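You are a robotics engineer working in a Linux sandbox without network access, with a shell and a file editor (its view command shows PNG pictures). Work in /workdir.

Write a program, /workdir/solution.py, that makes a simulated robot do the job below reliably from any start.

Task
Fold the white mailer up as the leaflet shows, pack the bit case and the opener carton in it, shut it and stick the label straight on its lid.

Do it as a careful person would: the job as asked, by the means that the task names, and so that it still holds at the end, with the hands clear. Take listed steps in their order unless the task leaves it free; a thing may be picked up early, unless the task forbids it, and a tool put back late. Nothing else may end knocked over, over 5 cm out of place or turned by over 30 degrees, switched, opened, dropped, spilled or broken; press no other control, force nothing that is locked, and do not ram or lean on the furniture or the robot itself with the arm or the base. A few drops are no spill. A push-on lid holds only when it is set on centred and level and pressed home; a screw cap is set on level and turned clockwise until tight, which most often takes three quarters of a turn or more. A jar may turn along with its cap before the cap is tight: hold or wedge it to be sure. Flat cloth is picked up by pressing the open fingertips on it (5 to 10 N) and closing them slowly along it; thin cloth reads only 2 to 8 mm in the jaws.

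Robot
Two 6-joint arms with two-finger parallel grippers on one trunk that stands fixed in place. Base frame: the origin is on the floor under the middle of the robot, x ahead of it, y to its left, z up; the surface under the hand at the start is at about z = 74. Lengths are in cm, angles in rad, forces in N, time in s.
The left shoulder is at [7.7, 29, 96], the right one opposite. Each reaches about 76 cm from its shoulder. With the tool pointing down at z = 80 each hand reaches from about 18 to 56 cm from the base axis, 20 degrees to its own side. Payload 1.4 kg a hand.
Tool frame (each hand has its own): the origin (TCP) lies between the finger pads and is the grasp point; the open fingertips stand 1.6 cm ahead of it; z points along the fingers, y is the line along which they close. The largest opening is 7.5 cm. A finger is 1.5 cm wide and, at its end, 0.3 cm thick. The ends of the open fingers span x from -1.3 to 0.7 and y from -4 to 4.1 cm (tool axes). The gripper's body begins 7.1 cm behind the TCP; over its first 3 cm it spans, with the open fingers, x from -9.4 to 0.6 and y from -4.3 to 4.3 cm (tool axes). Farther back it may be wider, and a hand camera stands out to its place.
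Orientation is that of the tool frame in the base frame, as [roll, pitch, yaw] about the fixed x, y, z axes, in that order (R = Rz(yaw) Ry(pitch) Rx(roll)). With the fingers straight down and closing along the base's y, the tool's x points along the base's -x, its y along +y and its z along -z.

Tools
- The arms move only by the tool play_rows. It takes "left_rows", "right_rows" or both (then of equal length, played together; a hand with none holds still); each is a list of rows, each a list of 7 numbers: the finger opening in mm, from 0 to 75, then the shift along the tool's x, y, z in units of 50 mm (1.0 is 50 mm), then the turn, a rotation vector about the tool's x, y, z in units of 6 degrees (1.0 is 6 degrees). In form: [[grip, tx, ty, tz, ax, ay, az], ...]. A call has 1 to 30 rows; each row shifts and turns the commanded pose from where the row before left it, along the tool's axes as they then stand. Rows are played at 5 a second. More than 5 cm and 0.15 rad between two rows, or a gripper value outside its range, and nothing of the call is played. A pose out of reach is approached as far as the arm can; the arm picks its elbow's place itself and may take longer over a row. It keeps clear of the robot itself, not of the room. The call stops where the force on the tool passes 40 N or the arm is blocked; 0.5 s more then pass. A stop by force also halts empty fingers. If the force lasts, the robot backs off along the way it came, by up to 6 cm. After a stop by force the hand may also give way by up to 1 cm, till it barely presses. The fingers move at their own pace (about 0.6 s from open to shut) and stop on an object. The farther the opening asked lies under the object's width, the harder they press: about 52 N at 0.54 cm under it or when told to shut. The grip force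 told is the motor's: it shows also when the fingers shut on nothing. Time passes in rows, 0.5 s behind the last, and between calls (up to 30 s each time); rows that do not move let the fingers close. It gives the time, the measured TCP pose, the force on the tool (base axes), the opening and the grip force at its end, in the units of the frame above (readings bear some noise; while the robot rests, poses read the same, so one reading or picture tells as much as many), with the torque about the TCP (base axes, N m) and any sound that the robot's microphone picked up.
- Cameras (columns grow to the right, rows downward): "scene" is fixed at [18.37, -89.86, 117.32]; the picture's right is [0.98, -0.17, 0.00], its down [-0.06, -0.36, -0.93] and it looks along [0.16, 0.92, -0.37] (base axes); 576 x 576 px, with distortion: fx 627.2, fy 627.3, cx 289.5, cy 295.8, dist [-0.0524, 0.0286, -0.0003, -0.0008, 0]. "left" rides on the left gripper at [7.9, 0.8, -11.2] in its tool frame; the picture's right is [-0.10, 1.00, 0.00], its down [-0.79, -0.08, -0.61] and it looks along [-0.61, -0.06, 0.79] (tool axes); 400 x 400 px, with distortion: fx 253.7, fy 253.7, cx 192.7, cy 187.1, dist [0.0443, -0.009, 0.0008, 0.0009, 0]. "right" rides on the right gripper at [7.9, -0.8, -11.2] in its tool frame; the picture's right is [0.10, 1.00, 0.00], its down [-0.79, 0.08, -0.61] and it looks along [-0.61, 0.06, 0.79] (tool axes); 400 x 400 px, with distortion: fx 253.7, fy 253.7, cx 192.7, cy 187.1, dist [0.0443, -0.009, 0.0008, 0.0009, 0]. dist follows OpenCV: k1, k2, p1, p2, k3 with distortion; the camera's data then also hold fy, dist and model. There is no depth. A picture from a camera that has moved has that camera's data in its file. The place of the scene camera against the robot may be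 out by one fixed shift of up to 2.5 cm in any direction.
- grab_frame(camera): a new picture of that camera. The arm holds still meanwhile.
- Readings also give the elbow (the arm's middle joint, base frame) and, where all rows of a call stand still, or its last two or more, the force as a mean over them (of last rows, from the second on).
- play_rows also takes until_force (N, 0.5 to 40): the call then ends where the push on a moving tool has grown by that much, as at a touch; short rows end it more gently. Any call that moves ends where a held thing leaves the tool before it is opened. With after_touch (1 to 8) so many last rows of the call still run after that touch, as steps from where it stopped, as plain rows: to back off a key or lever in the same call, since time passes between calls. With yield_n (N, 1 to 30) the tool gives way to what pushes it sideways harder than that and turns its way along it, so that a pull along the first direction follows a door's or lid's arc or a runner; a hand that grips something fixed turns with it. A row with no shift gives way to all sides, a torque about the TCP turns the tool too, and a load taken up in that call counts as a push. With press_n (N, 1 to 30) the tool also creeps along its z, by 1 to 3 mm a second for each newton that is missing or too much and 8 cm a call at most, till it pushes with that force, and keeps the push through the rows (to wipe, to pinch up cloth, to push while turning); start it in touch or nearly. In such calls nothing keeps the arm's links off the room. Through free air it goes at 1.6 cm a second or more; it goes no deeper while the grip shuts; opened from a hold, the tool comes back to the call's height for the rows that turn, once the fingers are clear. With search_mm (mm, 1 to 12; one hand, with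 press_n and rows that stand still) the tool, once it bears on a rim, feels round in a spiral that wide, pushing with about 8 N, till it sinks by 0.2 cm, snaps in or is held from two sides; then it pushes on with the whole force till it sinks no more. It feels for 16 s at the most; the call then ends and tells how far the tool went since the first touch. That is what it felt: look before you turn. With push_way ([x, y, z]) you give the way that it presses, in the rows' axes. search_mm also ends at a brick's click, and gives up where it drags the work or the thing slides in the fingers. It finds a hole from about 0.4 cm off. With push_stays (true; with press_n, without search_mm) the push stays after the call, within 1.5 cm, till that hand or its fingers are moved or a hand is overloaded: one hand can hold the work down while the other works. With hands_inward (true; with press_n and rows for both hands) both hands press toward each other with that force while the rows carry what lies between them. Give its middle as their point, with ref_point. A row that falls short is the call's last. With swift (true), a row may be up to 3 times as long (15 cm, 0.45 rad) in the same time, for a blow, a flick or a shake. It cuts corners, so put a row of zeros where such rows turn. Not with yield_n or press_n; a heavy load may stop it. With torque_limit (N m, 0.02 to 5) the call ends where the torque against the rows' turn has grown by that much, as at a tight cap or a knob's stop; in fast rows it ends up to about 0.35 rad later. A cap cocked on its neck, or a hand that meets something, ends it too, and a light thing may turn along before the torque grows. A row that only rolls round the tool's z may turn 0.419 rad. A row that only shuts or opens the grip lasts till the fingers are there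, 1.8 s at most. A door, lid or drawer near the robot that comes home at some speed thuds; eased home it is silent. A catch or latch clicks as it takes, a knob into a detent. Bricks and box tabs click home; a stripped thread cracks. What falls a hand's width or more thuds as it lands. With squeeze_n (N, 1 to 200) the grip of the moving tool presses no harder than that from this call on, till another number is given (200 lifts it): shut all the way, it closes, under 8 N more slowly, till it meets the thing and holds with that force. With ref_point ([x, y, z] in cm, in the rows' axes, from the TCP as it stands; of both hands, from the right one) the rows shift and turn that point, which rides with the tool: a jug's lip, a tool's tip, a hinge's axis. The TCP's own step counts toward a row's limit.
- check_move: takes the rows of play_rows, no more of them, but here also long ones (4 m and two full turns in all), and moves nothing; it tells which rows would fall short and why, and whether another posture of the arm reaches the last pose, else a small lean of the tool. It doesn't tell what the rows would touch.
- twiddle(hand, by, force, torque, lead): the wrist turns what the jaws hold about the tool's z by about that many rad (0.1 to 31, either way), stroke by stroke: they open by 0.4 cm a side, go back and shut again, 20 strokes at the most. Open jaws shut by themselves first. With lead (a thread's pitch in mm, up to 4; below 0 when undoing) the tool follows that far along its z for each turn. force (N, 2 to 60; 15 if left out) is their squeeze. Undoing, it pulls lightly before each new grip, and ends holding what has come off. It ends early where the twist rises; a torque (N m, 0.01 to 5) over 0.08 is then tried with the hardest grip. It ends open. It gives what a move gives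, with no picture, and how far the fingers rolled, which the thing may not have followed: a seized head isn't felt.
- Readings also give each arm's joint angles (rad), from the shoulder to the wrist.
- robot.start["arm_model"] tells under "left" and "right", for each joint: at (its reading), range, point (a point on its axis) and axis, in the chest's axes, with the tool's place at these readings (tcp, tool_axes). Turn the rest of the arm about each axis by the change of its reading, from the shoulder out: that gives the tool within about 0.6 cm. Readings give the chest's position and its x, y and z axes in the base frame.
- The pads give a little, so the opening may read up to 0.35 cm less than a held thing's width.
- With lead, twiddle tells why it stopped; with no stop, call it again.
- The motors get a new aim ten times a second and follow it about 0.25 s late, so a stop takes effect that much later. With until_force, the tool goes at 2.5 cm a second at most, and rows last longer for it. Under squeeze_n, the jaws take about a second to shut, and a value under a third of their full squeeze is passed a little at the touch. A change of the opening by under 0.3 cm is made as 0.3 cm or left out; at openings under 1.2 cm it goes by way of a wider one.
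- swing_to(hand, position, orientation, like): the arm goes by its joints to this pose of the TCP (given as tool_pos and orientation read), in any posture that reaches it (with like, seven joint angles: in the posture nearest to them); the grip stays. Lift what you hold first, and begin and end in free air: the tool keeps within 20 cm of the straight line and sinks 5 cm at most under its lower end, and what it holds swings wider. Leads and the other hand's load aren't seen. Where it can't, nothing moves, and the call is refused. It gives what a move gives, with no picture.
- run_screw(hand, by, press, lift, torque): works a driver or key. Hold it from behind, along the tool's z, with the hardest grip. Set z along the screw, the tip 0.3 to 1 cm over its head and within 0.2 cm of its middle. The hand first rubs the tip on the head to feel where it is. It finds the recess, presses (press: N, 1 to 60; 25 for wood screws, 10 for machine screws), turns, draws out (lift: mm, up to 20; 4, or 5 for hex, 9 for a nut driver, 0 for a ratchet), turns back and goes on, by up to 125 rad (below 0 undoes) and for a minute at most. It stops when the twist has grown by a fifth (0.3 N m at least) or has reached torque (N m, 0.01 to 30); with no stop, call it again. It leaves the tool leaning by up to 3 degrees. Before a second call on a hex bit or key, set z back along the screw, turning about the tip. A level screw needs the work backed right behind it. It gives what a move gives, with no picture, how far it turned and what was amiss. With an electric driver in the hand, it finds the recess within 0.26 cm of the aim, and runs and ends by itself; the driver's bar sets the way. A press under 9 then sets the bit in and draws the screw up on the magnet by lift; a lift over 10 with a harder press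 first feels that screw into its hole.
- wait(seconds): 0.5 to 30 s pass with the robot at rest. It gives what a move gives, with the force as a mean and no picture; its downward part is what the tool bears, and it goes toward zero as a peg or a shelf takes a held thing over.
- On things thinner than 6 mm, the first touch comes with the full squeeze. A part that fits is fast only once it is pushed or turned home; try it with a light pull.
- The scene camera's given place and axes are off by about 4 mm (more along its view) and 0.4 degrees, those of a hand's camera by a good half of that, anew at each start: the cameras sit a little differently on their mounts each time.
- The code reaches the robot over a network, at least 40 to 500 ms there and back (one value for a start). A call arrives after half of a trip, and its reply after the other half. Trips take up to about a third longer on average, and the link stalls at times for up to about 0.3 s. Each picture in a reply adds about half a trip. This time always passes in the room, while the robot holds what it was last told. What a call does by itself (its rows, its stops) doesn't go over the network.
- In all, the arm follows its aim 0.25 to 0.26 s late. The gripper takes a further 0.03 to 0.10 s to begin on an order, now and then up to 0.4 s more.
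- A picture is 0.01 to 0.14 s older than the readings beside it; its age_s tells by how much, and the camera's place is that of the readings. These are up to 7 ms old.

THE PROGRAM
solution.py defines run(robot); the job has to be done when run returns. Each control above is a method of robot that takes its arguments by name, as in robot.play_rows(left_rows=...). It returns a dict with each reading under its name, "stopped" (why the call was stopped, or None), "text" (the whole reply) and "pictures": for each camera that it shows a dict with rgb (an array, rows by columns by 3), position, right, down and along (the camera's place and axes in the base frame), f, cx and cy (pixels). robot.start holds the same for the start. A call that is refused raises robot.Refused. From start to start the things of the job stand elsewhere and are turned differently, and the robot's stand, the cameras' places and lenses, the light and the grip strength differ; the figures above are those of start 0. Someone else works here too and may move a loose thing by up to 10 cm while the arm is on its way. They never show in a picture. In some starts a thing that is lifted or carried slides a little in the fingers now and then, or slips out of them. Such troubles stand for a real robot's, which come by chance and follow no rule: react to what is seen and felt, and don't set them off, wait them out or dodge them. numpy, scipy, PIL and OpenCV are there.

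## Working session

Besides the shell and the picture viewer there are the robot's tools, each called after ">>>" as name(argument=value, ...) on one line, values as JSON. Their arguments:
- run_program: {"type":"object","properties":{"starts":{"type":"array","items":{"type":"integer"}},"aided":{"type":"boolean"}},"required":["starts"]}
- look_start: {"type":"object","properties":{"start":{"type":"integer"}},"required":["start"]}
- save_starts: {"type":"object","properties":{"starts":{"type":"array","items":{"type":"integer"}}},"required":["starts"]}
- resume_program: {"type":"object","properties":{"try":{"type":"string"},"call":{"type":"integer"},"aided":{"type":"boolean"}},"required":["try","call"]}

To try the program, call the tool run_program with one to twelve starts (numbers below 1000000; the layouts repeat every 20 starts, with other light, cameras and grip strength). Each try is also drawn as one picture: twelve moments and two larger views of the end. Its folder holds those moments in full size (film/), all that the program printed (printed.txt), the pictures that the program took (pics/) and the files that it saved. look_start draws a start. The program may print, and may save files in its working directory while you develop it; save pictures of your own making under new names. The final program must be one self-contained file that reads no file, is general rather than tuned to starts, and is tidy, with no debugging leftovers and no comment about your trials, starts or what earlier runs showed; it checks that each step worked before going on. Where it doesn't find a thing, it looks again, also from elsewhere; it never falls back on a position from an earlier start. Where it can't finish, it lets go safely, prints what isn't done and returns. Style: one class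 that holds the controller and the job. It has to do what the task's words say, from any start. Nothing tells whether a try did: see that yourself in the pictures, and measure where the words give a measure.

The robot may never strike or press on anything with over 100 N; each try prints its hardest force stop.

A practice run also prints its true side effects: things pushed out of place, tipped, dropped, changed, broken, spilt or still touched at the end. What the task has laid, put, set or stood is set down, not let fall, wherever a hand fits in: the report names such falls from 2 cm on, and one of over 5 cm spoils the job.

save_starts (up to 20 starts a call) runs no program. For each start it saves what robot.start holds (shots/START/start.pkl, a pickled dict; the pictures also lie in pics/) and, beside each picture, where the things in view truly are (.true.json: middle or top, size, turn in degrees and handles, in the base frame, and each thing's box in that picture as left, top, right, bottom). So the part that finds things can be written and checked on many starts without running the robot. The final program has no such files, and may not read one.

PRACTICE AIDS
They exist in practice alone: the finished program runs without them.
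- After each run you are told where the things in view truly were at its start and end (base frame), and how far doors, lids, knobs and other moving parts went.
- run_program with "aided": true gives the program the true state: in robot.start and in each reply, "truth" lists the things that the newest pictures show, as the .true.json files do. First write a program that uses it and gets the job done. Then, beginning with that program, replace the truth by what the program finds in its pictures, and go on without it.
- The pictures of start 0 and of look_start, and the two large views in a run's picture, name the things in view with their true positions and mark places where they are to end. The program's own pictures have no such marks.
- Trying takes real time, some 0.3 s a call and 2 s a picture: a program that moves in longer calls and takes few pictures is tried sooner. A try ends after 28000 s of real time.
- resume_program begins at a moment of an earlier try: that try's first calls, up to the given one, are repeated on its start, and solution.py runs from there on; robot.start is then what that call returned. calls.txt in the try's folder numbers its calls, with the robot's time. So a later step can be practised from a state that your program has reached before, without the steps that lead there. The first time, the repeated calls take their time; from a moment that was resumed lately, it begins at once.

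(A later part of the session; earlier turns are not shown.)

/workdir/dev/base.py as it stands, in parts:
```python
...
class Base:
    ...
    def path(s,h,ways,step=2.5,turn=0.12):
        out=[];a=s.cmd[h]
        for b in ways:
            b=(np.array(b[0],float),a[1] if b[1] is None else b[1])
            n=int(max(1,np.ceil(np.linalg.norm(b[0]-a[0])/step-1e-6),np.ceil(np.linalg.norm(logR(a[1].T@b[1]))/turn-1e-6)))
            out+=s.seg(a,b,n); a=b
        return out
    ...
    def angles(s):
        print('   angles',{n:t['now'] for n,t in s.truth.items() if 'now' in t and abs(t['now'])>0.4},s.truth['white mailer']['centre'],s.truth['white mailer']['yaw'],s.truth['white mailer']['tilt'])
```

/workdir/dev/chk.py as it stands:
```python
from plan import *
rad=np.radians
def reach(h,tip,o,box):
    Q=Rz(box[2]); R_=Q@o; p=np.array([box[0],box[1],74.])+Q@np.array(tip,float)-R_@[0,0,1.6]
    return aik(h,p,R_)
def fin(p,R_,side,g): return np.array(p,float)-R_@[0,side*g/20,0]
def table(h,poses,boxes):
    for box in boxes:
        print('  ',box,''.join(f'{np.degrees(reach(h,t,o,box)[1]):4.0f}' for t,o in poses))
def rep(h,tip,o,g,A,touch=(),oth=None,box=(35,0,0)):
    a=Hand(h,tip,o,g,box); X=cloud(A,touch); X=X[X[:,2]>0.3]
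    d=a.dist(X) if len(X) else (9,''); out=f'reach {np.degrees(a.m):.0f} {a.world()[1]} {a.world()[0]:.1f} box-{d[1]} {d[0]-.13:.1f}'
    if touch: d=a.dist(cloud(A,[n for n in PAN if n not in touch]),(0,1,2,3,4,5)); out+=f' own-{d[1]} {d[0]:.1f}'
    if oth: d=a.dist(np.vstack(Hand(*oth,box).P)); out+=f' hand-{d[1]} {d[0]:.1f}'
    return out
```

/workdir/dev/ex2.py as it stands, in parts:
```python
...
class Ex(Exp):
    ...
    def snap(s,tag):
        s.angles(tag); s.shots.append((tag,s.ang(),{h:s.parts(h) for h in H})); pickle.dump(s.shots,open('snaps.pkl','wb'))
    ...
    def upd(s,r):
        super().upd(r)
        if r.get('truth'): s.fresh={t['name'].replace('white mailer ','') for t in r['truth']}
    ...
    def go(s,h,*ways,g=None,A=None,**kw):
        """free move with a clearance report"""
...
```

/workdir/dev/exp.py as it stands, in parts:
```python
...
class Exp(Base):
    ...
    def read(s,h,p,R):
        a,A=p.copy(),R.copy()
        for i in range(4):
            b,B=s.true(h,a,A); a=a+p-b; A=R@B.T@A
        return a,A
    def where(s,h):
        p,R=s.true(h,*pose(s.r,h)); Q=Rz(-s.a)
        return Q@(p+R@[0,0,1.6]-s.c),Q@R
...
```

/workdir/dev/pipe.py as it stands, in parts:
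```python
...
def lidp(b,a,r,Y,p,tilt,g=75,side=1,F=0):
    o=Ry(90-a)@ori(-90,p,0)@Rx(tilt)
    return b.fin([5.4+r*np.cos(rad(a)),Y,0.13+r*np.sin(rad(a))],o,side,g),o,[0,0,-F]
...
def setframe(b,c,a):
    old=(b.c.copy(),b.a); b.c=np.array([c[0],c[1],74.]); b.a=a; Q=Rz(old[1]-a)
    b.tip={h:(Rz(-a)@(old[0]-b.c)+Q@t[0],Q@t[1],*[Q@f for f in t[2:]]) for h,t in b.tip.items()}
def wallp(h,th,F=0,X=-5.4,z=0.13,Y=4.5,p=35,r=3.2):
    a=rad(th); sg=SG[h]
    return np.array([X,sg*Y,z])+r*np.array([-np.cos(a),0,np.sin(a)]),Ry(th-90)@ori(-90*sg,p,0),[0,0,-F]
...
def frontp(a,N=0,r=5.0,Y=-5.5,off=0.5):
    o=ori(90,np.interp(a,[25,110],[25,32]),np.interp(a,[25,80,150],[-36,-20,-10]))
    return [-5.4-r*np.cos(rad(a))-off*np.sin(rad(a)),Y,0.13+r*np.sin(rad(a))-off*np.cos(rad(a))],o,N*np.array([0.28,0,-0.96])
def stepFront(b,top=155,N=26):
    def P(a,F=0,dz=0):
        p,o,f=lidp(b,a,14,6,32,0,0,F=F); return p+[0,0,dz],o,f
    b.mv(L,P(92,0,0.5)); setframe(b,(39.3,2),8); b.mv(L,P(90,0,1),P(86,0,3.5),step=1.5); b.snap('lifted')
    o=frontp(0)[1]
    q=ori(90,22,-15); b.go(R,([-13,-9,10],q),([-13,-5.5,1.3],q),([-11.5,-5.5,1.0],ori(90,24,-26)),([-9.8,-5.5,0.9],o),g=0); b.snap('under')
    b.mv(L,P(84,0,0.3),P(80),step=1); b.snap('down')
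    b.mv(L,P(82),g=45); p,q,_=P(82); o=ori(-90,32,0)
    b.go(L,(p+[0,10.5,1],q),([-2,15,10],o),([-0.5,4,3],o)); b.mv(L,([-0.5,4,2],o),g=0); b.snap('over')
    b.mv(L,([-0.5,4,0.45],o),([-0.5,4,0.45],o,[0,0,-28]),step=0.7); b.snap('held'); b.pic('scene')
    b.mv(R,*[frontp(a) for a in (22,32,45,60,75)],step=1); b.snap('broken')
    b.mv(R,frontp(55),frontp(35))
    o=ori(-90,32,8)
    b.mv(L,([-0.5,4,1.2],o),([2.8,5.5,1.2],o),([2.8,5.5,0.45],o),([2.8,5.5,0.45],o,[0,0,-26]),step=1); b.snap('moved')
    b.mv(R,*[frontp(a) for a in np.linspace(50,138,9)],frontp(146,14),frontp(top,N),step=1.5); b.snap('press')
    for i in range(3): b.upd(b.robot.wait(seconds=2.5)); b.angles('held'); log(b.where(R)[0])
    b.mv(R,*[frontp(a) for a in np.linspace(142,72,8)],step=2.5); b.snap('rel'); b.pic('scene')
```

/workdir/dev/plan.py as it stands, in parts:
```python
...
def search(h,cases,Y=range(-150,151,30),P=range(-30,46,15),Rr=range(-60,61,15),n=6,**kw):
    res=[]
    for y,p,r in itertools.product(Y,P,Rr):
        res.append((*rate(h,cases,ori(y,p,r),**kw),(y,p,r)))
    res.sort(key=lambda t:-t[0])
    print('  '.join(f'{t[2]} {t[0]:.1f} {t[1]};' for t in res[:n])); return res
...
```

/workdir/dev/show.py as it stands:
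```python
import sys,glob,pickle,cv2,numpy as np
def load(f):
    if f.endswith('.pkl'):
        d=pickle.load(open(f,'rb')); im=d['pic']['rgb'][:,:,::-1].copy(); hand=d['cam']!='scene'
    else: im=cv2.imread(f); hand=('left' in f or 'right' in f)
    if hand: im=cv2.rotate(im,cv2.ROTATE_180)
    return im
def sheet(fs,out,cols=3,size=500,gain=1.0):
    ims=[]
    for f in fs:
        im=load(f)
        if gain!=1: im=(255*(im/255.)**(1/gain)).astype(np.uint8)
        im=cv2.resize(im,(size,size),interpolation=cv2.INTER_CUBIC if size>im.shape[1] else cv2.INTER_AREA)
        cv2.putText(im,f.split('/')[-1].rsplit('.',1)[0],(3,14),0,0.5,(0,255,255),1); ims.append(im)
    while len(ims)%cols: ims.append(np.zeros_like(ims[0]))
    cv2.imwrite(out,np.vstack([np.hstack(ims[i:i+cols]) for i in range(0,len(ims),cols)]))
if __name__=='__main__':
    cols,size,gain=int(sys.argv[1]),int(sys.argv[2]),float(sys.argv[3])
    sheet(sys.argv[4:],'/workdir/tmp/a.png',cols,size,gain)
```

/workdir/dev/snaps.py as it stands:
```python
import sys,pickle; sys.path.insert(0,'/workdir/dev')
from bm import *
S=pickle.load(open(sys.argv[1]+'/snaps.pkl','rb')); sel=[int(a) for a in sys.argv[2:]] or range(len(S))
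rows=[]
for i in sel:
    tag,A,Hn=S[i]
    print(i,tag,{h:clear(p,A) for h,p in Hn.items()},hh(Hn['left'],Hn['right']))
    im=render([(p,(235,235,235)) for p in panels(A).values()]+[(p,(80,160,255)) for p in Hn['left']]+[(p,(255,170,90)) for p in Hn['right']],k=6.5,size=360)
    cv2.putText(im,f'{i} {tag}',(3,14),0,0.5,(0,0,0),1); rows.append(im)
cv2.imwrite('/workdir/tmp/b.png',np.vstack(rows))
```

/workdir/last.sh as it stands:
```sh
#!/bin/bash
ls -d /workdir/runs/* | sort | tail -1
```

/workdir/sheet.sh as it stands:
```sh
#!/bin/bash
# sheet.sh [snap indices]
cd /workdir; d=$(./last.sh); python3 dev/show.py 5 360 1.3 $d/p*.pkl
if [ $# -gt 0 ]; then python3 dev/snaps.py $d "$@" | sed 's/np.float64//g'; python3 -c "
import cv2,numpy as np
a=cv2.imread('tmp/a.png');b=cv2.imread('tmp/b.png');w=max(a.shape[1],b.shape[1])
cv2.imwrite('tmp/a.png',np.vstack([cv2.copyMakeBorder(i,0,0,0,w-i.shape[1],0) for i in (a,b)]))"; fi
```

>>> resume_program(try="057_start11", call=34, aided=true)

```text
start 11: the program ran to its end; ended at 125 s after 18 calls; force stops 0; side effects: swap box is still touched; picture: runs/061_start11/film.png
truly, at the start (base frame, cm): white mailer middle [37.8, 2.7, 74.1], turned -87.0 degrees; bit case middle [37.4, 34.9, 74.9], turned -164.0 degrees; white mailer inside top [38.2, 2.7, 74.3], turned -87.0 degrees; opener carton middle [54.1, 35.6, 74.9], turned -175.0 degrees; label middle [50.2, -30.5, 81.5], turned -74.0 degrees; white mailer left inner wall middle [36.9, 22.1, 74.1], turned to 0.0 degrees (shut 90.0, open 0.0); white mailer left wall top middle [37.0, 18.6, 74.1], turned to 0.0 degrees (shut 90.0, open 0.0); white mailer left outer wall middle [37.2, 15.1, 74.1], turned to -0.0 degrees (shut 90.0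, open 0.0); white mailer left front ear middle [28.8, 13.6, 74.1], turned to -0.0 degrees (shut 90.0, open 0.0); white mailer left back ear middle [45.6, 14.4, 74.1], turned to 0.0 degrees (shut 90.0, open 0.0); white mailer left lid wing middle [54.2, 14.0, 74.1], turned to 0.0 degrees (shut 90.0, open 0.0); white mailer front wall middle [29.3, 2.3, 74.1], turned to 0.0 degrees (shut 90.0, open 0.0); white mailer back wall middle [46.3, 3.1, 74.1], turned to -0.0 degrees (shut 90.0, open 0.0); label feeder middle [54.3, -29.3, 77.7], turned -74.0 degrees; white mailer right inner wall middle [38.7, -16.7, 74.1], turned to 0.0 degrees (shut 90.0, open 0.0); white mailer lid middle [54.7, 3.5, 74.1], turned to -0.0 degrees (shut 90.0, open 0.0)
truly, at the end (base frame, cm): white mailer middle [39.5, 1.5, 74.1], turned -82.0 degrees; bit case middle [37.4, 34.9, 74.9], turned -164.0 degrees; white mailer inside top [39.9, 1.5, 74.3], turned -82.0 degrees; label middle [50.2, -30.5, 81.5], turned -74.0 degrees; white mailer left outer wall middle [37.9, 13.9, 74.2], turned to 0.5 degrees (shut 90.0, open 0.0); white mailer left back ear middle [45.3, 13.2, 76.9], turned to -37.7 degrees (shut 90.0, open 0.0); white mailer right front ear middle [32.7, -10.9, 74.2], turned to 0.2 degrees (shut 90.0, open 0.0); white mailer back wall middle [45.4, 2.3, 77.3], turned to 81.1 degrees (shut 90.0, open 0.0); white mailer front wall middle [31.1, 0.4, 74.2], turned to 0.8 degrees (shut 90.0, open 0.0); white mailer left wall top middle [37.4, 17.3, 74.2], turned to 0.0 degrees (shut 90.0, open 0.0); white mailer left lid wing middle [44.9, 12.8, 85.6], turned to 11.2 degrees (shut 90.0, open 0.0); white mailer left front ear middle [29.7, 11.7, 74.2], turned to 0.7 degrees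 (shut 90.0, open 0.0); white mailer right outer wall middle [41.1, -10.9, 74.2], turned to 0.3 degrees (shut 90.0, open 0.0); white mailer left inner wall middle [37.0, 20.7, 74.2], turned to 0.0 degrees (shut 90.0, open 0.0); white mailer lid middle [46.7, 2.4, 85.5], turned to -1.1 degrees (shut 90.0, open 0.0); white mailer right wall top middle [41.6, -14.4, 74.2], turned to 0.0 degrees (shut 90.0, open 0.0)
truly, parts that move: white mailer left inner wall turns from 90 (shut) to 0 (open) degrees: 0 at the start, 0 to 0 on the way, 0 at the end; white mailer left wall top turns from 90 (shut) to 0 (open) degrees: 0 at the start, 0 to 0 on the way, 0 at the end; white mailer left outer wall turns from 90 (shut) to 0 (open) degrees: -0 at the start, -0 to 0.6 on the way, 0.5 at the end; white mailer left front ear turns from 90 (shut) to 0 (open) degrees: -0 at the start, -0 to 0.7 on the way, 0.7 at the end; white mailer left back ear turns from 90 (shut) to 0 (open) degrees: 0 at the start, -37.7 to 0 on the way, -37.7 at the end; white mailer left lid wing turns from 90 (shut) to 0 (open) degrees: 0 at the start, 0 to 11.2 on the way, 11.2 at the end; white mailer front wall turns from 90 (shut) to 0 (open) degrees: 0 at the start, 0 to 0.8 on the way, 0.8 at the end; white mailer back wall turns from 90 (shut) to 0 (open) degrees: -0 at the start, -0 to 94 on the way, 81.1 at the end
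```

```bash
cd /workdir; cat $(./last.sh)/log.txt | cut -c1-230; ./sheet.sh
```

```text
[81.3] left tip [ 4.86  6.06 14.31] err [-0.05  0.06 -0.31] [ 0. -0.  1.] F [-3.  0. -2.] 0.21
[83.2] left tip [ 6.41  6.06 17.57] err [ 0.03  0.06 -0.03] [ 1. -0.  0.] F [-6.  2. -2.] 0.23
    lifted back=79 lid=-2 Lbear=-38 Rbear=-38 | box [ 0.26 -0.34  2.9 ] 0 8
   near {'front': (0.2, 'tip', array([-10.,  -6.,   1.]))}
[88.0] right tip [-9.73 -5.61  0.79] err [ 0.07 -0.11 -0.11] [-0.  0.  0.] F [ 1. -0.  3.] 0.0
    under back=78 lid=-3 Lbear=-38 Rbear=-38? | box [ 0.55 -0.38  2.6 ] 0 12
[89.9] left tip [ 7.91  5.94 13.88] err [ 0.08 -0.06 -0.04] [ 0. -0.  0.] F [ 2. -1.  0.] 0.21
    down back=81 Lbear=-38 Rbear=-38? | box [ 0.13 -0.52  0.2 ] 0 0
[91.4] left tip [ 7.23  5.97 13.7 ] err [-0.12 -0.03 -0.29] [-0.  1. -0.] F [ 5. -2.  1.] 4.49
[95.5] left tip [-0.87  4.03  2.88] err [-0.37  0.03 -0.12] [-0.  0. -0.] F [-4.  2.  0.] 4.49
[97.0] left tip [-0.71  4.03  1.92] err [-0.21  0.03 -0.08] [0. 0. 0.] F [-3.  2.  2.] 0.0
    over back=81 Lbear=-38 Rbear=-38? | box [ 0.13 -0.52  0.1 ] 0 0
[99.5] left tip [-0.83  4.69 -0.28] err [-0.33  0.69 -0.73] [1. 1. 0.] F [-2.  1. 26.] 0.0
    held back=81 Lbear=-38 Rbear=-38? | box [ 0.13 -0.52  0.1 ] 0 0
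[102.2] right tip [-7.01 -5.67  4.87] err [ 0.16 -0.17  0.04] [ 0. -1. -0.] F [-2. -1.  1.] 0.0
    broken back=81 Lbear=-38 Rbear=-38? | box [ 0.13 -0.52  0.1 ] 0 0
[103.3] right tip [-9.77 -5.63  2.61] err [ 0.02 -0.13  0.02] [-0. -0.  0.] F [ 0. -1.  3.] 0.0
[107.5] left tip [ 2.47  5.98 -0.3 ] err [-0.33  0.48 -0.75] [1. 1. 1.] F [-3.  3. 27.] 0.0
    moved back=81 Lbear=-38 Rbear=-38? | box [ 0.13 -0.52  0.1 ] 0 0
[111.3] right tip [-1.52 -8.28  0.78] err [-0.44 -2.78 -1.91] [-6.  1. -3.] F [-4. -1.  1.] 0.0
    press back=81 Lbear=-38 Rbear=-38 | box [ 0.13 -0.52  0.1 ] 0 0
    held back=81 Lbear=-38 Rbear=-38 | box [ 0.13 -0.52  0.1 ] 0 0
[-1.52 -8.28  0.78]
    held back=81 Lbear=-38 Rbear=-38 | box [ 0.13 -0.52  0.1 ] 0 0
[-1.52 -8.28  0.78]
    held back=81 Lbear=-38 Rbear=-38 | box [ 0.13 -0.52  0.1 ] 0 0
[-1.52 -8.28  0.78]
[124.3] right tip [-7.61 -5.53  4.53] err [-0.19 -0.03 -0.2 ] [-0.  0.  0.] F [ 2.  1. -2.] 0.0
    rel back=81 Lbear=-38 Rbear=-38? | box [ 0.13 -0.52  0.1 ] 0 0
== ears2 061_start11 call 52
```

```bash
cd /workdir; python3 - <<'E'
s=open('dev/pipe.py').read()
s=s.replace("b.mv(L,P(92,0,0.5)); setframe(b,(39.3,2),8); b.mv(L,P(90,0,1),P(86,0,3.5),step=1.5)","b.mv(L,P(92,0,1.5),P(90,0,4),step=1.5); setframe(b,(39.3,2),8); b.mv(L,P(86,0,4.5),step=1.5)")
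s=s.replace("P(84,0,0.3),P(80),step=1","P(86,0,0.3),P(84),step=1")
open('dev/pipe.py','w').write(s)
E
```

```text
(no output)
```

>>> resume_program(try="057_start11", call=34, aided=true)

```text
start 11: the program ran to its end; ended at 124 s after 18 calls; force stops 0; side effects: swap box is still touched; picture: runs/062_start11/film.png
truly, at the start (base frame, cm): white mailer middle [37.8, 2.7, 74.1], turned -87.0 degrees; bit case middle [37.4, 34.9, 74.9], turned -164.0 degrees; white mailer inside top [38.2, 2.7, 74.3], turned -87.0 degrees; opener carton middle [54.1, 35.6, 74.9], turned -175.0 degrees; label middle [50.2, -30.5, 81.5], turned -74.0 degrees; white mailer left inner wall middle [36.9, 22.1, 74.1], turned to 0.0 degrees (shut 90.0, open 0.0); white mailer left wall top middle [37.0, 18.6, 74.1], turned to 0.0 degrees (shut 90.0, open 0.0); white mailer left outer wall middle [37.2, 15.1, 74.1], turned to -0.0 degrees (shut 90.0, open 0.0); white mailer left front ear middle [28.8, 13.6, 74.1], turned to -0.0 degrees (shut 90.0, open 0.0); white mailer left back ear middle [45.6, 14.4, 74.1], turned to 0.0 degrees (shut 90.0, open 0.0); white mailer left lid wing middle [54.2, 14.0, 74.1], turned to 0.0 degrees (shut 90.0, open 0.0); white mailer front wall middle [29.3, 2.3, 74.1], turned to 0.0 degrees (shut 90.0, open 0.0); white mailer back wall middle [46.3, 3.1, 74.1], turned to -0.0 degrees (shut 90.0, open 0.0); label feeder middle [54.3, -29.3, 77.7], turned -74.0 degrees; white mailer right inner wall middle [38.7, -16.7, 74.1], turned to 0.0 degrees (shut 90.0, open 0.0); white mailer lid middle [54.7, 3.5, 74.1], turned to -0.0 degrees (shut 90.0, open 0.0)
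truly, at the end (base frame, cm): white mailer middle [41.1, 1.9, 74.1], turned -82.0 degrees; bit case middle [37.4, 34.9, 74.9], turned -164.0 degrees; white mailer inside top [41.5, 1.9, 74.3], turned -82.0 degrees; opener carton middle [54.1, 35.6, 74.9], turned -175.0 degrees; label middle [50.2, -30.5, 81.5], turned -74.0 degrees; white mailer left outer wall middle [39.3, 14.3, 74.2], turned to 0.5 degrees (shut 90.0, open 0.0); white mailer left back ear middle [46.6, 13.6, 77.0], turned to -37.7 degrees (shut 90.0, open 0.0); white mailer right front ear middle [34.3, -10.6, 74.2], turned to 0.2 degrees (shut 90.0, open 0.0); white mailer back wall middle [46.6, 2.7, 77.3], turned to 85.9 degrees (shut 90.0, open 0.0); white mailer front wall middle [32.6, 0.7, 74.2], turned to 1.3 degrees (shut 90.0, open 0.0); white mailer left wall top middle [38.8, 17.7, 74.2], turned to 0.0 degrees (shut 90.0, open 0.0); white mailer left front ear middle [31.2, 12.0, 74.2], turned to 0.7 degrees (shut 90.0, open 0.0); white mailer left lid wing middle [45.5, 13.1, 85.7], turned to 11.3 degrees (shut 90.0, open 0.0); white mailer left inner wall middle [38.4, 21.1, 74.2], turned to 0.0 degrees (shut 90.0, open 0.0); white mailer lid middle [47.4, 2.8, 85.7], turned to -1.9 degrees (shut 90.0, open 0.0); white mailer right outer wall middle [42.8, -10.5, 74.2], turned to 0.6 degrees (shut 90.0, open 0.0)
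truly, parts that move: white mailer left inner wall turns from 90 (shut) to 0 (open) degrees: 0 at the start, 0 to 0 on the way, 0 at the end; white mailer left wall top turns from 90 (shut) to 0 (open) degrees: 0 at the start, 0 to 0 on the way, 0 at the end; white mailer left outer wall turns from 90 (shut) to 0 (open) degrees: -0 at the start, -0 to 0.6 on the way, 0.5 at the end; white mailer left front ear turns from 90 (shut) to 0 (open) degrees: -0 at the start, -0 to 0.7 on the way, 0.7 at the end; white mailer left back ear turns from 90 (shut) to 0 (open) degrees: 0 at the start, -37.7 to 0 on the way, -37.7 at the end; white mailer left lid wing turns from 90 (shut) to 0 (open) degrees: 0 at the start, 0 to 11.3 on the way, 11.3 at the end; white mailer front wall turns from 90 (shut) to 0 (open) degrees: 0 at the start, 0 to 1.3 on the way, 1.3 at the end; white mailer back wall turns from 90 (shut) to 0 (open) degrees: -0 at the start, -0 to 94 on the way, 85.9 at the end
```

```bash
cd /workdir; cat $(./last.sh)/log.txt | cut -c1-230; ./sheet.sh
```

```text
[81.8] left tip [ 5.39  6.11 17.86] err [-0.01  0.11 -0.27] [ 0. -0.  0.] F [-6.  1. -3.] 0.21
[83.3] left tip [ 6.45  5.98 18.53] err [ 0.07 -0.02 -0.06] [ 0. -0. -0.] F [-6.  2. -2.] 0.21
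    lifted back=79 lid=-2 Lbear=-38 Rbear=-38? | box [ 0.37 -0.25  3.8 ] -1 9
   near {'front': (0.2, 'tip', array([-10.,  -6.,   1.]))}
[88.1] right tip [-10.1   -5.82   0.49] err [-0.3  -0.32 -0.41] [-1.  1.  0.] F [ 1. -0.  3.] 0.0
    under back=80 lid=-4 Lbear=-38 Rbear=-38? | box [ 1.25 -0.48  3.7 ] 0 11
[90.2] left tip [ 7.33  5.94 13.99] err [ 0.47 -0.06 -0.07] [ 0. -1.  0.] F [-5.  2. -1.] 0.23
    down back=94 lid=-4 Lbear=-38 Rbear=-38? | box [ 1.44 -0.51  0.6 ] 0 4
[91.6] left tip [ 7.38  6.06 13.84] err [ 0.03  0.06 -0.16] [0. 0. 1.] F [-4.  1. -0.] 4.49
   near {'lid': (-0.2, 'tip', array([ 7.,  8., 14.])), 'tuck': (-2.0, 'j5', array([-0.,  4.,  3.])), 'Lwing': (-0.2, 'tip', array([ 7.,  8., 14.]))}
[95.8] left tip [-0.91  4.02  2.82] err [-0.41  0.02 -0.18] [-0.  0. -1.] F [-2.  2.  1.] 4.49
[96.7] left tip [-0.5   3.98  2.04] err [ 0.   -0.02  0.04] [-0. -0. -0.] F [ 0. -0.  2.] 0.0
    over back=92 lid=-2 Lbear=-38 Rbear=-38? | box [ 1.67 -0.34  0.6 ] 0 4
[99.3] left tip [-0.74  4.66 -0.22] err [-0.24  0.66 -0.67] [1. 0. 1.] F [-2.  1. 26.] 0.0
    held back=87 lid=-2 Lbear=-38 Rbear=-38? | box [ 1.77 -0.35  0.1 ] 0 0
[102.0] right tip [-6.85 -5.63  5.02] err [ 0.33 -0.13  0.19] [ 0. -1. -1.] F [-2. -2. -0.] 0.0
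    broken back=87 lid=-2 Lbear=-38 Rbear=-38? | box [ 1.77 -0.35  0.1 ] 0 0
[103.1] right tip [-9.57 -5.46  2.75] err [0.21 0.04 0.17] [ 0. -1. -0.] F [0. 0. 3.] 0.0
[107.3] left tip [ 2.49  6.   -0.27] err [-0.31  0.5  -0.72] [1. 1. 1.] F [-3.  3. 28.] 0.0
    moved back=86 lid=-2 Lbear=-38 Rbear=-38? | box [ 1.77 -0.35  0.1 ] 0 0
[111.0] right tip [-1.38 -8.16  0.96] err [-0.3  -2.66 -1.73] [-6.  0. -3.] F [-0.  1.  2.] 0.0
    press back=86 lid=-2? Lbear=-38 Rbear=-38 | box [ 1.77 -0.35  0.1 ] 0 0
    held back=86 lid=-2? Lbear=-38 Rbear=-38 | box [ 1.77 -0.35  0.1 ] 0 0
[-1.38 -8.16  0.96]
    held back=86 lid=-2? Lbear=-38 Rbear=-38 | box [ 1.77 -0.35  0.1 ] 0 0
[-1.38 -8.16  0.96]
    held back=86 lid=-2? Lbear=-38 Rbear=-38 | box [ 1.77 -0.35  0.1 ] 0 0
[-1.38 -8.16  0.96]
[124.0] right tip [-7.27 -5.43  4.75] err [0.15 0.07 0.02] [ 0. -0.  0.] F [ 3.  2. -1.] 0.0
    rel back=86 lid=-2 Lbear=-38 Rbear=-38? | box [ 1.77 -0.35  0.1 ] 0 0
== ears2 062_start11 call 52
```

```bash
cd /workdir; python3 - <<'E'
s=open('dev/pipe.py').read()
s=s.replace("b.mv(L,P(92,0,1.5),P(90,0,4),step=1.5); setframe(b,(39.3,2),8); b.mv(L,P(86,0,4.5),step=1.5)","b.mv(L,P(92,0,1.5),P(90,0,4),step=1.5); setframe(b,(39.3,2),8); b.mv(L,P(83,0,7.5),step=1.5)")
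s=s.replace("P(86,0,0.3),P(84),step=1","P(83,0,0.3),P(83),step=1").replace("([-9.8,-5.5,0.9],o)","([-9.5,-5.5,0.9],o)")
open('dev/pipe.py','w').write(s)
E
```

```text
(no output)
```

>>> resume_program(try="057_start11", call=34, aided=true)

```text
start 11: the program ran to its end; ended at 126 s after 18 calls; force stops 0; side effects: swap box is still touched; picture: runs/063_start11/film.png
truly, at the start (base frame, cm): white mailer middle [37.8, 2.7, 74.1], turned -87.0 degrees; bit case middle [37.4, 34.9, 74.9], turned -164.0 degrees; white mailer inside top [38.2, 2.7, 74.3], turned -87.0 degrees; opener carton middle [54.1, 35.6, 74.9], turned -175.0 degrees; label middle [50.2, -30.5, 81.5], turned -74.0 degrees; white mailer left inner wall middle [36.9, 22.1, 74.1], turned to 0.0 degrees (shut 90.0, open 0.0); white mailer left wall top middle [37.0, 18.6, 74.1], turned to 0.0 degrees (shut 90.0, open 0.0); white mailer left outer wall middle [37.2, 15.1, 74.1], turned to -0.0 degrees (shut 90.0, open 0.0); white mailer left front ear middle [28.8, 13.6, 74.1], turned to -0.0 degrees (shut 90.0, open 0.0); white mailer left back ear middle [45.6, 14.4, 74.1], turned to 0.0 degrees (shut 90.0, open 0.0); white mailer left lid wing middle [54.2, 14.0, 74.1], turned to 0.0 degrees (shut 90.0, open 0.0); white mailer front wall middle [29.3, 2.3, 74.1], turned to 0.0 degrees (shut 90.0, open 0.0); white mailer back wall middle [46.3, 3.1, 74.1], turned to -0.0 degrees (shut 90.0, open 0.0); label feeder middle [54.3, -29.3, 77.7], turned -74.0 degrees; white mailer right inner wall middle [38.7, -16.7, 74.1], turned to 0.0 degrees (shut 90.0, open 0.0); white mailer lid middle [54.7, 3.5, 74.1], turned to -0.0 degrees (shut 90.0, open 0.0)
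truly, at the end (base frame, cm): white mailer middle [40.9, 1.9, 74.1], turned -78.0 degrees; bit case middle [37.4, 34.9, 74.9], turned -164.0 degrees; white mailer inside top [41.3, 2.0, 74.3], turned -78.0 degrees; label middle [50.2, -30.5, 81.5], turned -74.0 degrees; white mailer left outer wall middle [38.2, 14.1, 74.2], turned to 0.5 degrees (shut 90.0, open 0.0); white mailer left back ear middle [45.6, 14.1, 76.9], turned to -36.9 degrees (shut 90.0, open 0.0); white mailer back wall middle [46.6, 3.2, 77.3], turned to 81.9 degrees (shut 90.0, open 0.0); white mailer front wall middle [32.5, 0.1, 74.2], turned to 0.2 degrees (shut 90.0, open 0.0); white mailer right front ear middle [35.1, -11.0, 74.2], turned to 0.2 degrees (shut 90.0, open 0.0); white mailer left wall top middle [37.4, 17.5, 74.2], turned to -0.0 degrees (shut 90.0, open 0.0); white mailer left front ear middle [30.2, 11.2, 74.2], turned to 0.7 degrees (shut 90.0, open 0.0); white mailer left lid wing middle [45.1, 13.6, 85.7], turned to 11.3 degrees (shut 90.0, open 0.0); white mailer left inner wall middle [36.7, 20.9, 74.2], turned to -0.0 degrees (shut 90.0, open 0.0); white mailer lid middle [47.8, 3.4, 85.6], turned to -0.4 degrees (shut 90.0, open 0.0); white mailer right outer wall middle [43.5, -10.3, 74.2], turned to 0.4 degrees (shut 90.0, open 0.0); white mailer right wall top middle [44.3, -13.7, 74.2], turned to 0.0 degrees (shut 90.0, open 0.0)
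truly, parts that move: white mailer left inner wall turns from 90 (shut) to 0 (open) degrees: 0 at the start, 0 to 0 on the way, -0 at the end; white mailer left wall top turns from 90 (shut) to 0 (open) degrees: 0 at the start, 0 to 0 on the way, -0 at the end; white mailer left outer wall turns from 90 (shut) to 0 (open) degrees: -0 at the start, -0 to 0.6 on the way, 0.5 at the end; white mailer left front ear turns from 90 (shut) to 0 (open) degrees: -0 at the start, -0 to 0.7 on the way, 0.7 at the end; white mailer left back ear turns from 90 (shut) to 0 (open) degrees: 0 at the start, -37.7 to 0 on the way, -36.9 at the end; white mailer left lid wing turns from 90 (shut) to 0 (open) degrees: 0 at the start, 0 to 11.3 on the way, 11.3 at the end; white mailer front wall turns from 90 (shut) to 0 (open) degrees: 0 at the start, 0 to 1 on the way, 0.2 at the end; white mailer back wall turns from 90 (shut) to 0 (open) degrees: -0 at the start, -0 to 99 on the way, 81.9 at the end
```

```bash
cd /workdir; cat $(./last.sh)/log.txt | cut -c1-230; ./sheet.sh
```

```text
[81.8] left tip [ 5.39  6.11 17.86] err [-0.01  0.11 -0.27] [ 0. -0.  0.] F [-6.  1. -3.] 0.21
[83.5] left tip [ 7.24  6.01 21.42] err [ 0.13  0.01 -0.1 ] [ 1. -0. -0.] F [-6.  2. -3.] 0.23
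    lifted back=79 lid=-2 Lbear=-38 Rbear=-38? | box [ 0.38 -0.15  6.9 ] 0 6
   near {'front': (0.2, 'tip', array([-10.,  -6.,   1.]))}
[88.3] right tip [-9.6  -5.69  0.64] err [-0.1  -0.19 -0.26] [-1.  1.  0.] F [1. 0. 3.] 0.0
    under back=79 lid=-3 Lbear=-38 Rbear=-38? | box [ 0.68 -0.2   6.9 ] 0 7
[90.9] left tip [ 7.26  5.99 14.07] err [ 0.15 -0.01  0.04] [ 0. -1. -0.] F [ 1. -0.  1.] 0.21
    down back=99 Lbear=-38 Rbear=-38? | box [ 0.57 -0.28  1.7 ] 0 15
[92.3] left tip [ 7.44  5.97 13.91] err [ 0.09 -0.03 -0.09] [ 0. -0.  0.] F [-2.  1. -1.] 4.49
   near {'lid': (0.1, 'tip', array([ 7.,  8., 14.])), 'tuck': (-2.3, 'j5', array([-0.,  4.,  3.])), 'Lwing': (0.0, 'body', array([-1.,  7.,  5.]))}
[96.5] left tip [-0.92  3.97  2.83] err [-0.42 -0.03 -0.17] [-0.  0. -0.] F [-2.  2.  1.] 4.49
[97.9] left tip [-0.49  4.07  1.97] err [ 0.01  0.07 -0.03] [0. 0. 0.] F [-3.  1.  2.] 0.0
    over back=93 Lbear=-37 Rbear=-38? | box [ 0.76 -0.31  1.4 ] 0 14
[100.5] left tip [-0.41  4.6  -0.15] err [ 0.09  0.6  -0.6 ] [ 1. -0.  0.] F [-2. -0. 25.] 0.0
    held back=84 Lbear=-37 Rbear=-38? | box [ 1.56 -0.42  0.1 ] 4 0
[103.2] right tip [-6.92 -5.69  4.98] err [ 0.26 -0.19  0.15] [ 1. -1. -1.] F [-3. -1.  1.] 0.0
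    broken back=84 Lbear=-37 Rbear=-38? | box [ 1.56 -0.42  0.1 ] 4 0
[104.4] right tip [-9.67 -5.54  2.67] err [ 0.11 -0.04  0.08] [ 0. -0.  0.] F [-0. -0.  2.] 0.0
[108.6] left tip [ 2.51  6.05 -0.25] err [-0.29  0.55 -0.7 ] [1. 1. 1.] F [-3.  3. 26.] 0.0
    moved back=82 Lbear=-37 Rbear=-38? | box [ 1.47 -0.31  0.1 ] 4 0
[112.3] right tip [-1.48 -8.22  0.85] err [-0.4  -2.72 -1.85] [-6.  0. -3.] F [-2. -0.  2.] 0.0
    press back=82 Lbear=-37 Rbear=-37 | box [ 1.57 -0.32  0.1 ] 4 0
    held back=82 Lbear=-37 Rbear=-37 | box [ 1.57 -0.32  0.1 ] 4 0
[-1.48 -8.22  0.85]
    held back=82 Lbear=-37 Rbear=-37 | box [ 1.57 -0.32  0.1 ] 4 0
[-1.48 -8.22  0.85]
    held back=82 Lbear=-37 Rbear=-37 | box [ 1.57 -0.32  0.1 ] 4 0
[-1.48 -8.22  0.85]
[125.3] right tip [-7.48 -5.54  4.69] err [-0.06 -0.04 -0.04] [ 0. -0.  0.] F [ 3.  1. -1.] 0.0
    rel back=82 Lbear=-37 Rbear=-37? | box [ 1.57 -0.32  0.1 ] 4 0
== ears2 063_start11 call 52
```

```bash
cd /workdir; cat > tmp/r2.py <<'E'
import sys; sys.path.insert(0,'/workdir/dev')
from chk import *
def arc(a,r=5.0,Y=-5.5): return np.array([-5.4-r*np.cos(rad(a))-0.5*np.sin(rad(a)),Y,0.13+r*np.sin(rad(a))-0.5*np.cos(rad(a))])
A={'back':92,'Lbear':-38,'Rbear':-38,'Lwing':12}
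E={'Lfear':-45,'Rfear':-45}
for X,Y in ((2.5,5.5),(2.5,7.5),(3.2,7)):
    cs=[((X,Y,0.3),{**A,'front':f,**(E if f>140 else {})},('base',),(R,arc(f),ori(90,32,-10),0) if f>140 else None) for f in (110,135,157)]
    print(X,Y); search(L,cs,Y=range(-135,61,15),P=range(-30,51,10),Rr=range(-50,41,10),boxes=[(39.3,2,8)],n=8)
E
time python3 tmp/r2.py
```

```text
2.5 5.5
(-105, 20, 20) 0.1 box-j5;  (-90, 20, 20) 0.0 box-mid;  (-15, -10, 20) -0.0 reach;  (-30, -10, 30) -0.0 reach;  (45, 40, 20) -0.0 reach;  (-15, -30, -30) -0.0 reach;  (-120, 10, 20) -0.1 box-mid;  (60, 50, -10) -0.1 reach;
2.5 7.5
(30, -10, -50) 0.7 box-body;  (45, -20, -40) 0.3 box-body;  (30, 0, -50) 0.3 box-fin;  (-90, 10, 20) 0.2 box-mid;  (-105, 10, 20) 0.2 box-mid;  (-90, 20, 20) 0.2 box-mid;  (-135, 40, 40) 0.1 box-mid;  (30, -30, -30) 0.0 box-mid;
3.2 7
(30, -10, -50) 0.2 box-body;  (-120, 20, 30) 0.1 box-body;  (-105, 10, 20) 0.1 box-j5;  (45, -30, -30) 0.0 box-body;  (-90, 10, 20) 0.0 box-j5;  (-90, 20, 20) 0.0 box-j5;  (15, -30, 0) -0.0 reach;  (30, -10, 20) -0.0 reach;
real	0m29.649s
user	0m28.452s
sys	0m1.383s
```

```bash
cd /workdir; cat >> dev/pipe.py <<'E'
def stepFront(b,top=155,N=26):
    def P(a,F=0,dz=0):
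        p,o,f=lidp(b,a,14,6,32,0,0,F=F); return p+[0,0,dz],o,f
    b.mv(L,P(92,0,1.5),P(90,0,4),step=1.5); setframe(b,(39.3,2),8); b.mv(L,P(86,0,3),P(86,0,0),step=1.5); b.snap('placed')
    W=lambda th,F=0,r=3.3:wallp(R,th,F,p=26,r=r,Y=5)
    o=W(44)[1]; J=lambda x,z:(np.array([x,-5,z])+3.75*np.array([np.sin(rad(44)),0,np.cos(rad(44))]),o)
    b.go(R,([-9,-9,12],W(70)[1]),J(-12.4,3),J(-12.4,0.9),g=75); b.snap('ready')
    b.mv(L,P(85,0,3),P(83,0,7.5),step=1.5); b.snap('lifted')
    b.mv(R,J(-9.3,0.9),step=1); b.snap('under')
    b.mv(L,P(83,0,0.3),P(83),step=1.2); b.snap('down')
    for g in (50,25):
        b.mv(R,(J(-9.3,0.9)[0]+(W(44)[0]-J(-9.3,0.9)[0])*(75-g)/75,o),g=g)
    b.mv(R,W(44),g=0); b.snap('pinched')
    b.mv(R,W(50,6),*[W(x,10) for x in (60,75,90)],step=1.5); b.snap('90')
    b.mv(L,P(79)); b.mv(L,P(81),g=45); p,q,_=P(81); o=ori(-90,32,8)
    b.go(L,(p+[0,10.5,1],q),([0,15,10],o),([2.6,5.5,3],o)); b.mv(L,([2.6,5.5,2],o),g=0); b.snap('over')
    b.mv(L,([2.6,5.5,0.45],o),([2.6,5.5,0.45],o,[0,0,-26]),step=0.7); b.snap('held')
    b.mv(R,W(70,3),W(55)); b.mv(R,W(55),g=30); b.mv(R,W(60,r=8)); b.mv(R,W(60,r=8),g=0); b.snap('out')
    b.go(R,frontp(30,r=7.5)[:2],frontp(30)[:2])
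    b.mv(R,*[frontp(a) for a in np.linspace(50,138,9)],frontp(146,14),frontp(top,N),step=1.5); b.snap('press')
    for i in range(3): b.upd(b.robot.wait(seconds=2.5)); b.angles('held'); log(b.where(R)[0])
    b.mv(R,*[frontp(a) for a in np.linspace(142,72,8)],step=2.5); b.snap('rel'); b.pic('scene')
E
```

```text
(no output)
```

>>> resume_program(try="057_start11", call=34, aided=true)

```text
start 11: the program ran to its end; ended at 135 s after 26 calls; force stops 0; side effects: swap box is still touched; picture: runs/064_start11/film.png
truly, at the start (base frame, cm): white mailer middle [37.8, 2.7, 74.1], turned -87.0 degrees; bit case middle [37.4, 34.9, 74.9], turned -164.0 degrees; white mailer inside top [38.2, 2.7, 74.3], turned -87.0 degrees; opener carton middle [54.1, 35.6, 74.9], turned -175.0 degrees; label middle [50.2, -30.5, 81.5], turned -74.0 degrees; white mailer left inner wall middle [36.9, 22.1, 74.1], turned to 0.0 degrees (shut 90.0, open 0.0); white mailer left wall top middle [37.0, 18.6, 74.1], turned to 0.0 degrees (shut 90.0, open 0.0); white mailer left outer wall middle [37.2, 15.1, 74.1], turned to -0.0 degrees (shut 90.0, open 0.0); white mailer left front ear middle [28.8, 13.6, 74.1], turned to -0.0 degrees (shut 90.0, open 0.0); white mailer left back ear middle [45.6, 14.4, 74.1], turned to 0.0 degrees (shut 90.0, open 0.0); white mailer left lid wing middle [54.2, 14.0, 74.1], turned to 0.0 degrees (shut 90.0, open 0.0); white mailer front wall middle [29.3, 2.3, 74.1], turned to 0.0 degrees (shut 90.0, open 0.0); white mailer back wall middle [46.3, 3.1, 74.1], turned to -0.0 degrees (shut 90.0, open 0.0); label feeder middle [54.3, -29.3, 77.7], turned -74.0 degrees; white mailer right inner wall middle [38.7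, -16.7, 74.1], turned to 0.0 degrees (shut 90.0, open 0.0); white mailer lid middle [54.7, 3.5, 74.1], turned to -0.0 degrees (shut 90.0, open 0.0)
truly, at the end (base frame, cm): white mailer middle [39.4, 1.5, 74.1], turned -83.0 degrees; bit case middle [37.4, 34.9, 74.9], turned -164.0 degrees; label middle [50.2, -30.5, 81.5], turned -74.0 degrees; white mailer right front ear middle [34.3, -10.2, 77.2], turned to -34.7 degrees (shut 90.0, open 0.0); white mailer left outer wall middle [37.8, 13.9, 74.2], turned to 0.0 degrees (shut 90.0, open 0.0); white mailer left back ear middle [45.2, 13.2, 76.9], turned to -36.2 degrees (shut 90.0, open 0.0); white mailer front wall middle [34.2, 0.8, 77.3], turned to 92.8 degrees (shut 90.0, open 0.0); white mailer back wall middle [45.2, 2.2, 77.3], turned to 81.8 degrees (shut 90.0, open 0.0); white mailer left front ear middle [31.5, 11.5, 77.2], turned to -34.7 degrees (shut 90.0, open 0.0); white mailer left lid wing middle [44.8, 12.7, 85.6], turned to 11.3 degrees (shut 90.0, open 0.0); white mailer right outer wall middle [41.0, -10.9, 74.2], turned to 0.0 degrees (shut 90.0, open 0.0); white mailer left inner wall middle [37.0, 20.7, 74.2], turned to -0.0 degrees (shut 90.0, open 0.0); white mailer lid middle [46.6, 2.4, 85.6], turned to -1.9 degrees (shut 90.0, open 0.0); white mailer right wall top middle [41.5, -14.4, 74.2], turned to -0.0 degrees (shut 90.0, open 0.0); white mailer right back ear middle [48.0, -8.4, 76.9], turned to -37.7 degrees (shut 90.0, open 0.0); white mailer right inner wall middle [41.9, -17.8, 74.2], turned to -0.0 degrees (shut 90.0, open 0.0)
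truly, parts that move: white mailer left inner wall turns from 90 (shut) to 0 (open) degrees: 0 at the start, 0 to 0 on the way, -0 at the end; white mailer left wall top turns from 90 (shut) to 0 (open) degrees: 0 at the start, 0 to 0 on the way, -0 at the end; white mailer left outer wall turns from 90 (shut) to 0 (open) degrees: -0 at the start, -0 to 1.7 on the way, 0 at the end; white mailer left front ear turns from 90 (shut) to 0 (open) degrees: -0 at the start, -63.3 to 0.7 on the way, -34.7 at the end; white mailer left back ear turns from 90 (shut) to 0 (open) degrees: 0 at the start, -37.7 to 0 on the way, -36.2 at the end; white mailer left lid wing turns from 90 (shut) to 0 (open) degrees: 0 at the start, 0 to 11.3 on the way, 11.3 at the end; white mailer front wall turns from 90 (shut) to 0 (open) degrees: 0 at the start, 0 to 156.4 on the way, 92.8 at the end; white mailer back wall turns from 90 (shut) to 0 (open) degrees: -0 at the start, -0 to 97.6 on the way, 81.8 at the end
```

```bash
cd /workdir; cat $(./last.sh)/log.txt | cut -c1-230; ./sheet.sh
```

```text
[81.8] left tip [ 5.39  6.11 17.86] err [-0.01  0.11 -0.27] [ 0. -0.  0.] F [-6.  1. -3.] 0.21
[83.7] left tip [ 6.41  6.02 14.19] err [0.04 0.02 0.09] [ 1. -1. -0.] F [-0.  0.  2.] 0.21
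    placed back=87 Lbear=-38 Rbear=-38 | box [ 0.17 -0.23  0.3 ] -1 1
   near {'front': (0.5, 'tip', array([-10.,  -5.,   4.]))}
[88.3] right tip [-9.85 -5.04  3.59] err [-0.06 -0.04 -0.01] [-0. -0. -0.] F [0. 0. 3.] 7.5
    ready back=87 Lbear=-38 Rbear=-38? | box [ 0.16 -0.32  0.2 ] -1 1
[90.1] left tip [ 7.24  6.   21.36] err [ 0.14 -0.   -0.16] [ 1. -0.  0.] F [-7.  3. -2.] 0.21
    lifted back=78 Lbear=-38 Rbear=-38? | box [ 0.17 -0.23  6.9 ] 0 6
[91.6] right tip [-6.39 -5.1   3.54] err [ 0.3  -0.1  -0.06] [ 1. -1. -0.] F [-2. -1.  2.] 7.5
    under back=76 lid=-2 Lbear=-38 Rbear=-38 | box [ 0.27 -0.24  6.8 ] 0 8
[93.8] left tip [ 7.1   5.92 13.97] err [-0.01 -0.08 -0.06] [ 0. -0. -0.] F [ 1. -1.  3.] 0.21
    down back=93 Lbear=-38 Rbear=-38 | box [ 0.06 -0.31  1.1 ] 0 10
[95.2] right tip [-6.97 -5.1   2.95] err [ 0.09 -0.1  -0.26] [-0.  0.  0.] F [1. 0. 3.] 4.99
[96.7] right tip [-7.39 -5.11  2.57] err [ 0.02 -0.11 -0.25] [0. 0. 0.] F [ 1. -0. -1.] 2.51
[97.6] right tip [-6.99 -4.86  3.02] err [0.78 0.14 0.59] [ 0. -2.  0.] F [-0.  1.  5.] 0.21
    pinched front=33 back=92 Lbear=-38 Rbear=-38 | box [ 0.26 -0.34  0.9 ] -1 8
[100.6] right tip [-5.44 -5.13  2.85] err [-0.04 -0.13 -0.58] [ 0. -0. -0.] F [-1. -1.  1.] 0.21
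    90 front=87 back=86 Lbear=-38 Rbear=-38 | box [ 0.04 -0.41  0.4 ] -1 3
[101.6] left tip [ 8.02  5.87 13.78] err [-0.05 -0.13 -0.1 ] [ 0. -0. -0.] F [-6.  3.  0.] 0.23
[103.0] left tip [ 7.35  5.92 13.58] err [-0.24 -0.08 -0.37] [-0.  0.  0.] F [-1.  1. -1.] 4.51
   near {'Lwing': (0.2, 'mid', array([3., 6., 3.])), 'back': (0.4, 'tip', array([3., 6., 3.]))}
[106.8] left tip [2.29 5.66 2.92] err [-0.31  0.16 -0.08] [-0.  0. -0.] F [-3.  2.  2.] 4.51
[108.2] left tip [2.57 5.53 1.99] err [-0.03  0.03 -0.01] [ 0.  0. -0.] F [-2.  3.  1.] 0.0
    over front=87 back=83 Lbear=-38 Rbear=-38? | box [ 0.03 -0.51  0.4 ] 0 2
[110.8] left tip [ 2.3   5.77 -0.24] err [-0.3   0.27 -0.69] [1. 1. 1.] F [-5.  3. 27.] 0.0
    held front=89 back=82 Lbear=-38 Rbear=-38? | box [ 0.23 -0.54  0.3 ] 0 1
[113.0] right tip [-6.84 -5.08  2.87] err [ 0.45 -0.08  0.03] [ 0. -1. -0.] F [ 8.  3. -6.] 0.21
[114.1] right tip [-7.03 -5.23  2.7 ] err [ 0.26 -0.23 -0.13] [ 0. -1. -0.] F [ 3. -0. -2.] 3.01
[115.3] right tip [-9.23 -5.04  6.67] err [ 0.17 -0.04 -0.39] [ 0. -0. -0.] F [ 0.  1. -3.] 3.01
[116.4] right tip [-9.23 -5.05  6.76] err [ 0.17 -0.05 -0.3 ] [ 0. -0. -0.] F [ 0. -0. -2.] 0.0
    out front=50 back=82 lid=-2 Lbear=-36 Rbear=-38? | box [ 0.03 -0.51  0.1 ] -1 0
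[118.1] right tip [-10.03  -5.76   1.98] err [-0.05 -0.26 -0.21] [ 0. -0. -0.] F [-1. -0. -2.] 0.0
[122.0] right tip [-2.03 -5.84  2.07] err [-0.95 -0.34 -0.63] [-0.  3. -1.] F [-7.  0. 25.] 0.0
    press front=148 back=82 lid=-2? Lfear=-28 Lbear=-36 Rfear=-28 Rbear=-38 | box [ 0.03 -0.51  0.1 ] -1 0
    held front=156 back=82 lid=-2? Lfear=-60 Lbear=-36 Rfear=-60 Rbear=-38 | box [ 0.03 -0.51  0.1 ] -1 0
[-2.03 -5.84  2.07]
    held front=156 back=82 lid=-2? Lfear=-62 Lbear=-36 Rfear=-62 Rbear=-38 | box [ 0.03 -0.51  0.1 ] -1 0
[-2.03 -5.84  2.07]
    held front=156 back=82 lid=-2? Lfear=-63 Lbear=-36 Rfear=-63 Rbear=-38 | box [ 0.03 -0.51  0.1 ] -1 0
[-2.03 -5.84  2.07]
[135.0] right tip [-7.33 -5.54  4.54] err [ 0.09 -0.04 -0.2 ] [-0.  0.  1.] F [ 1.  1. -0.] 0.0
    rel front=93 back=82 lid=-2 Lfear=-35 Lbear=-36 Rfear=-35 Rbear=-38? | box [ 0.03 -0.51  0.1 ] -1 0
== ears2 064_start11 call 60
```

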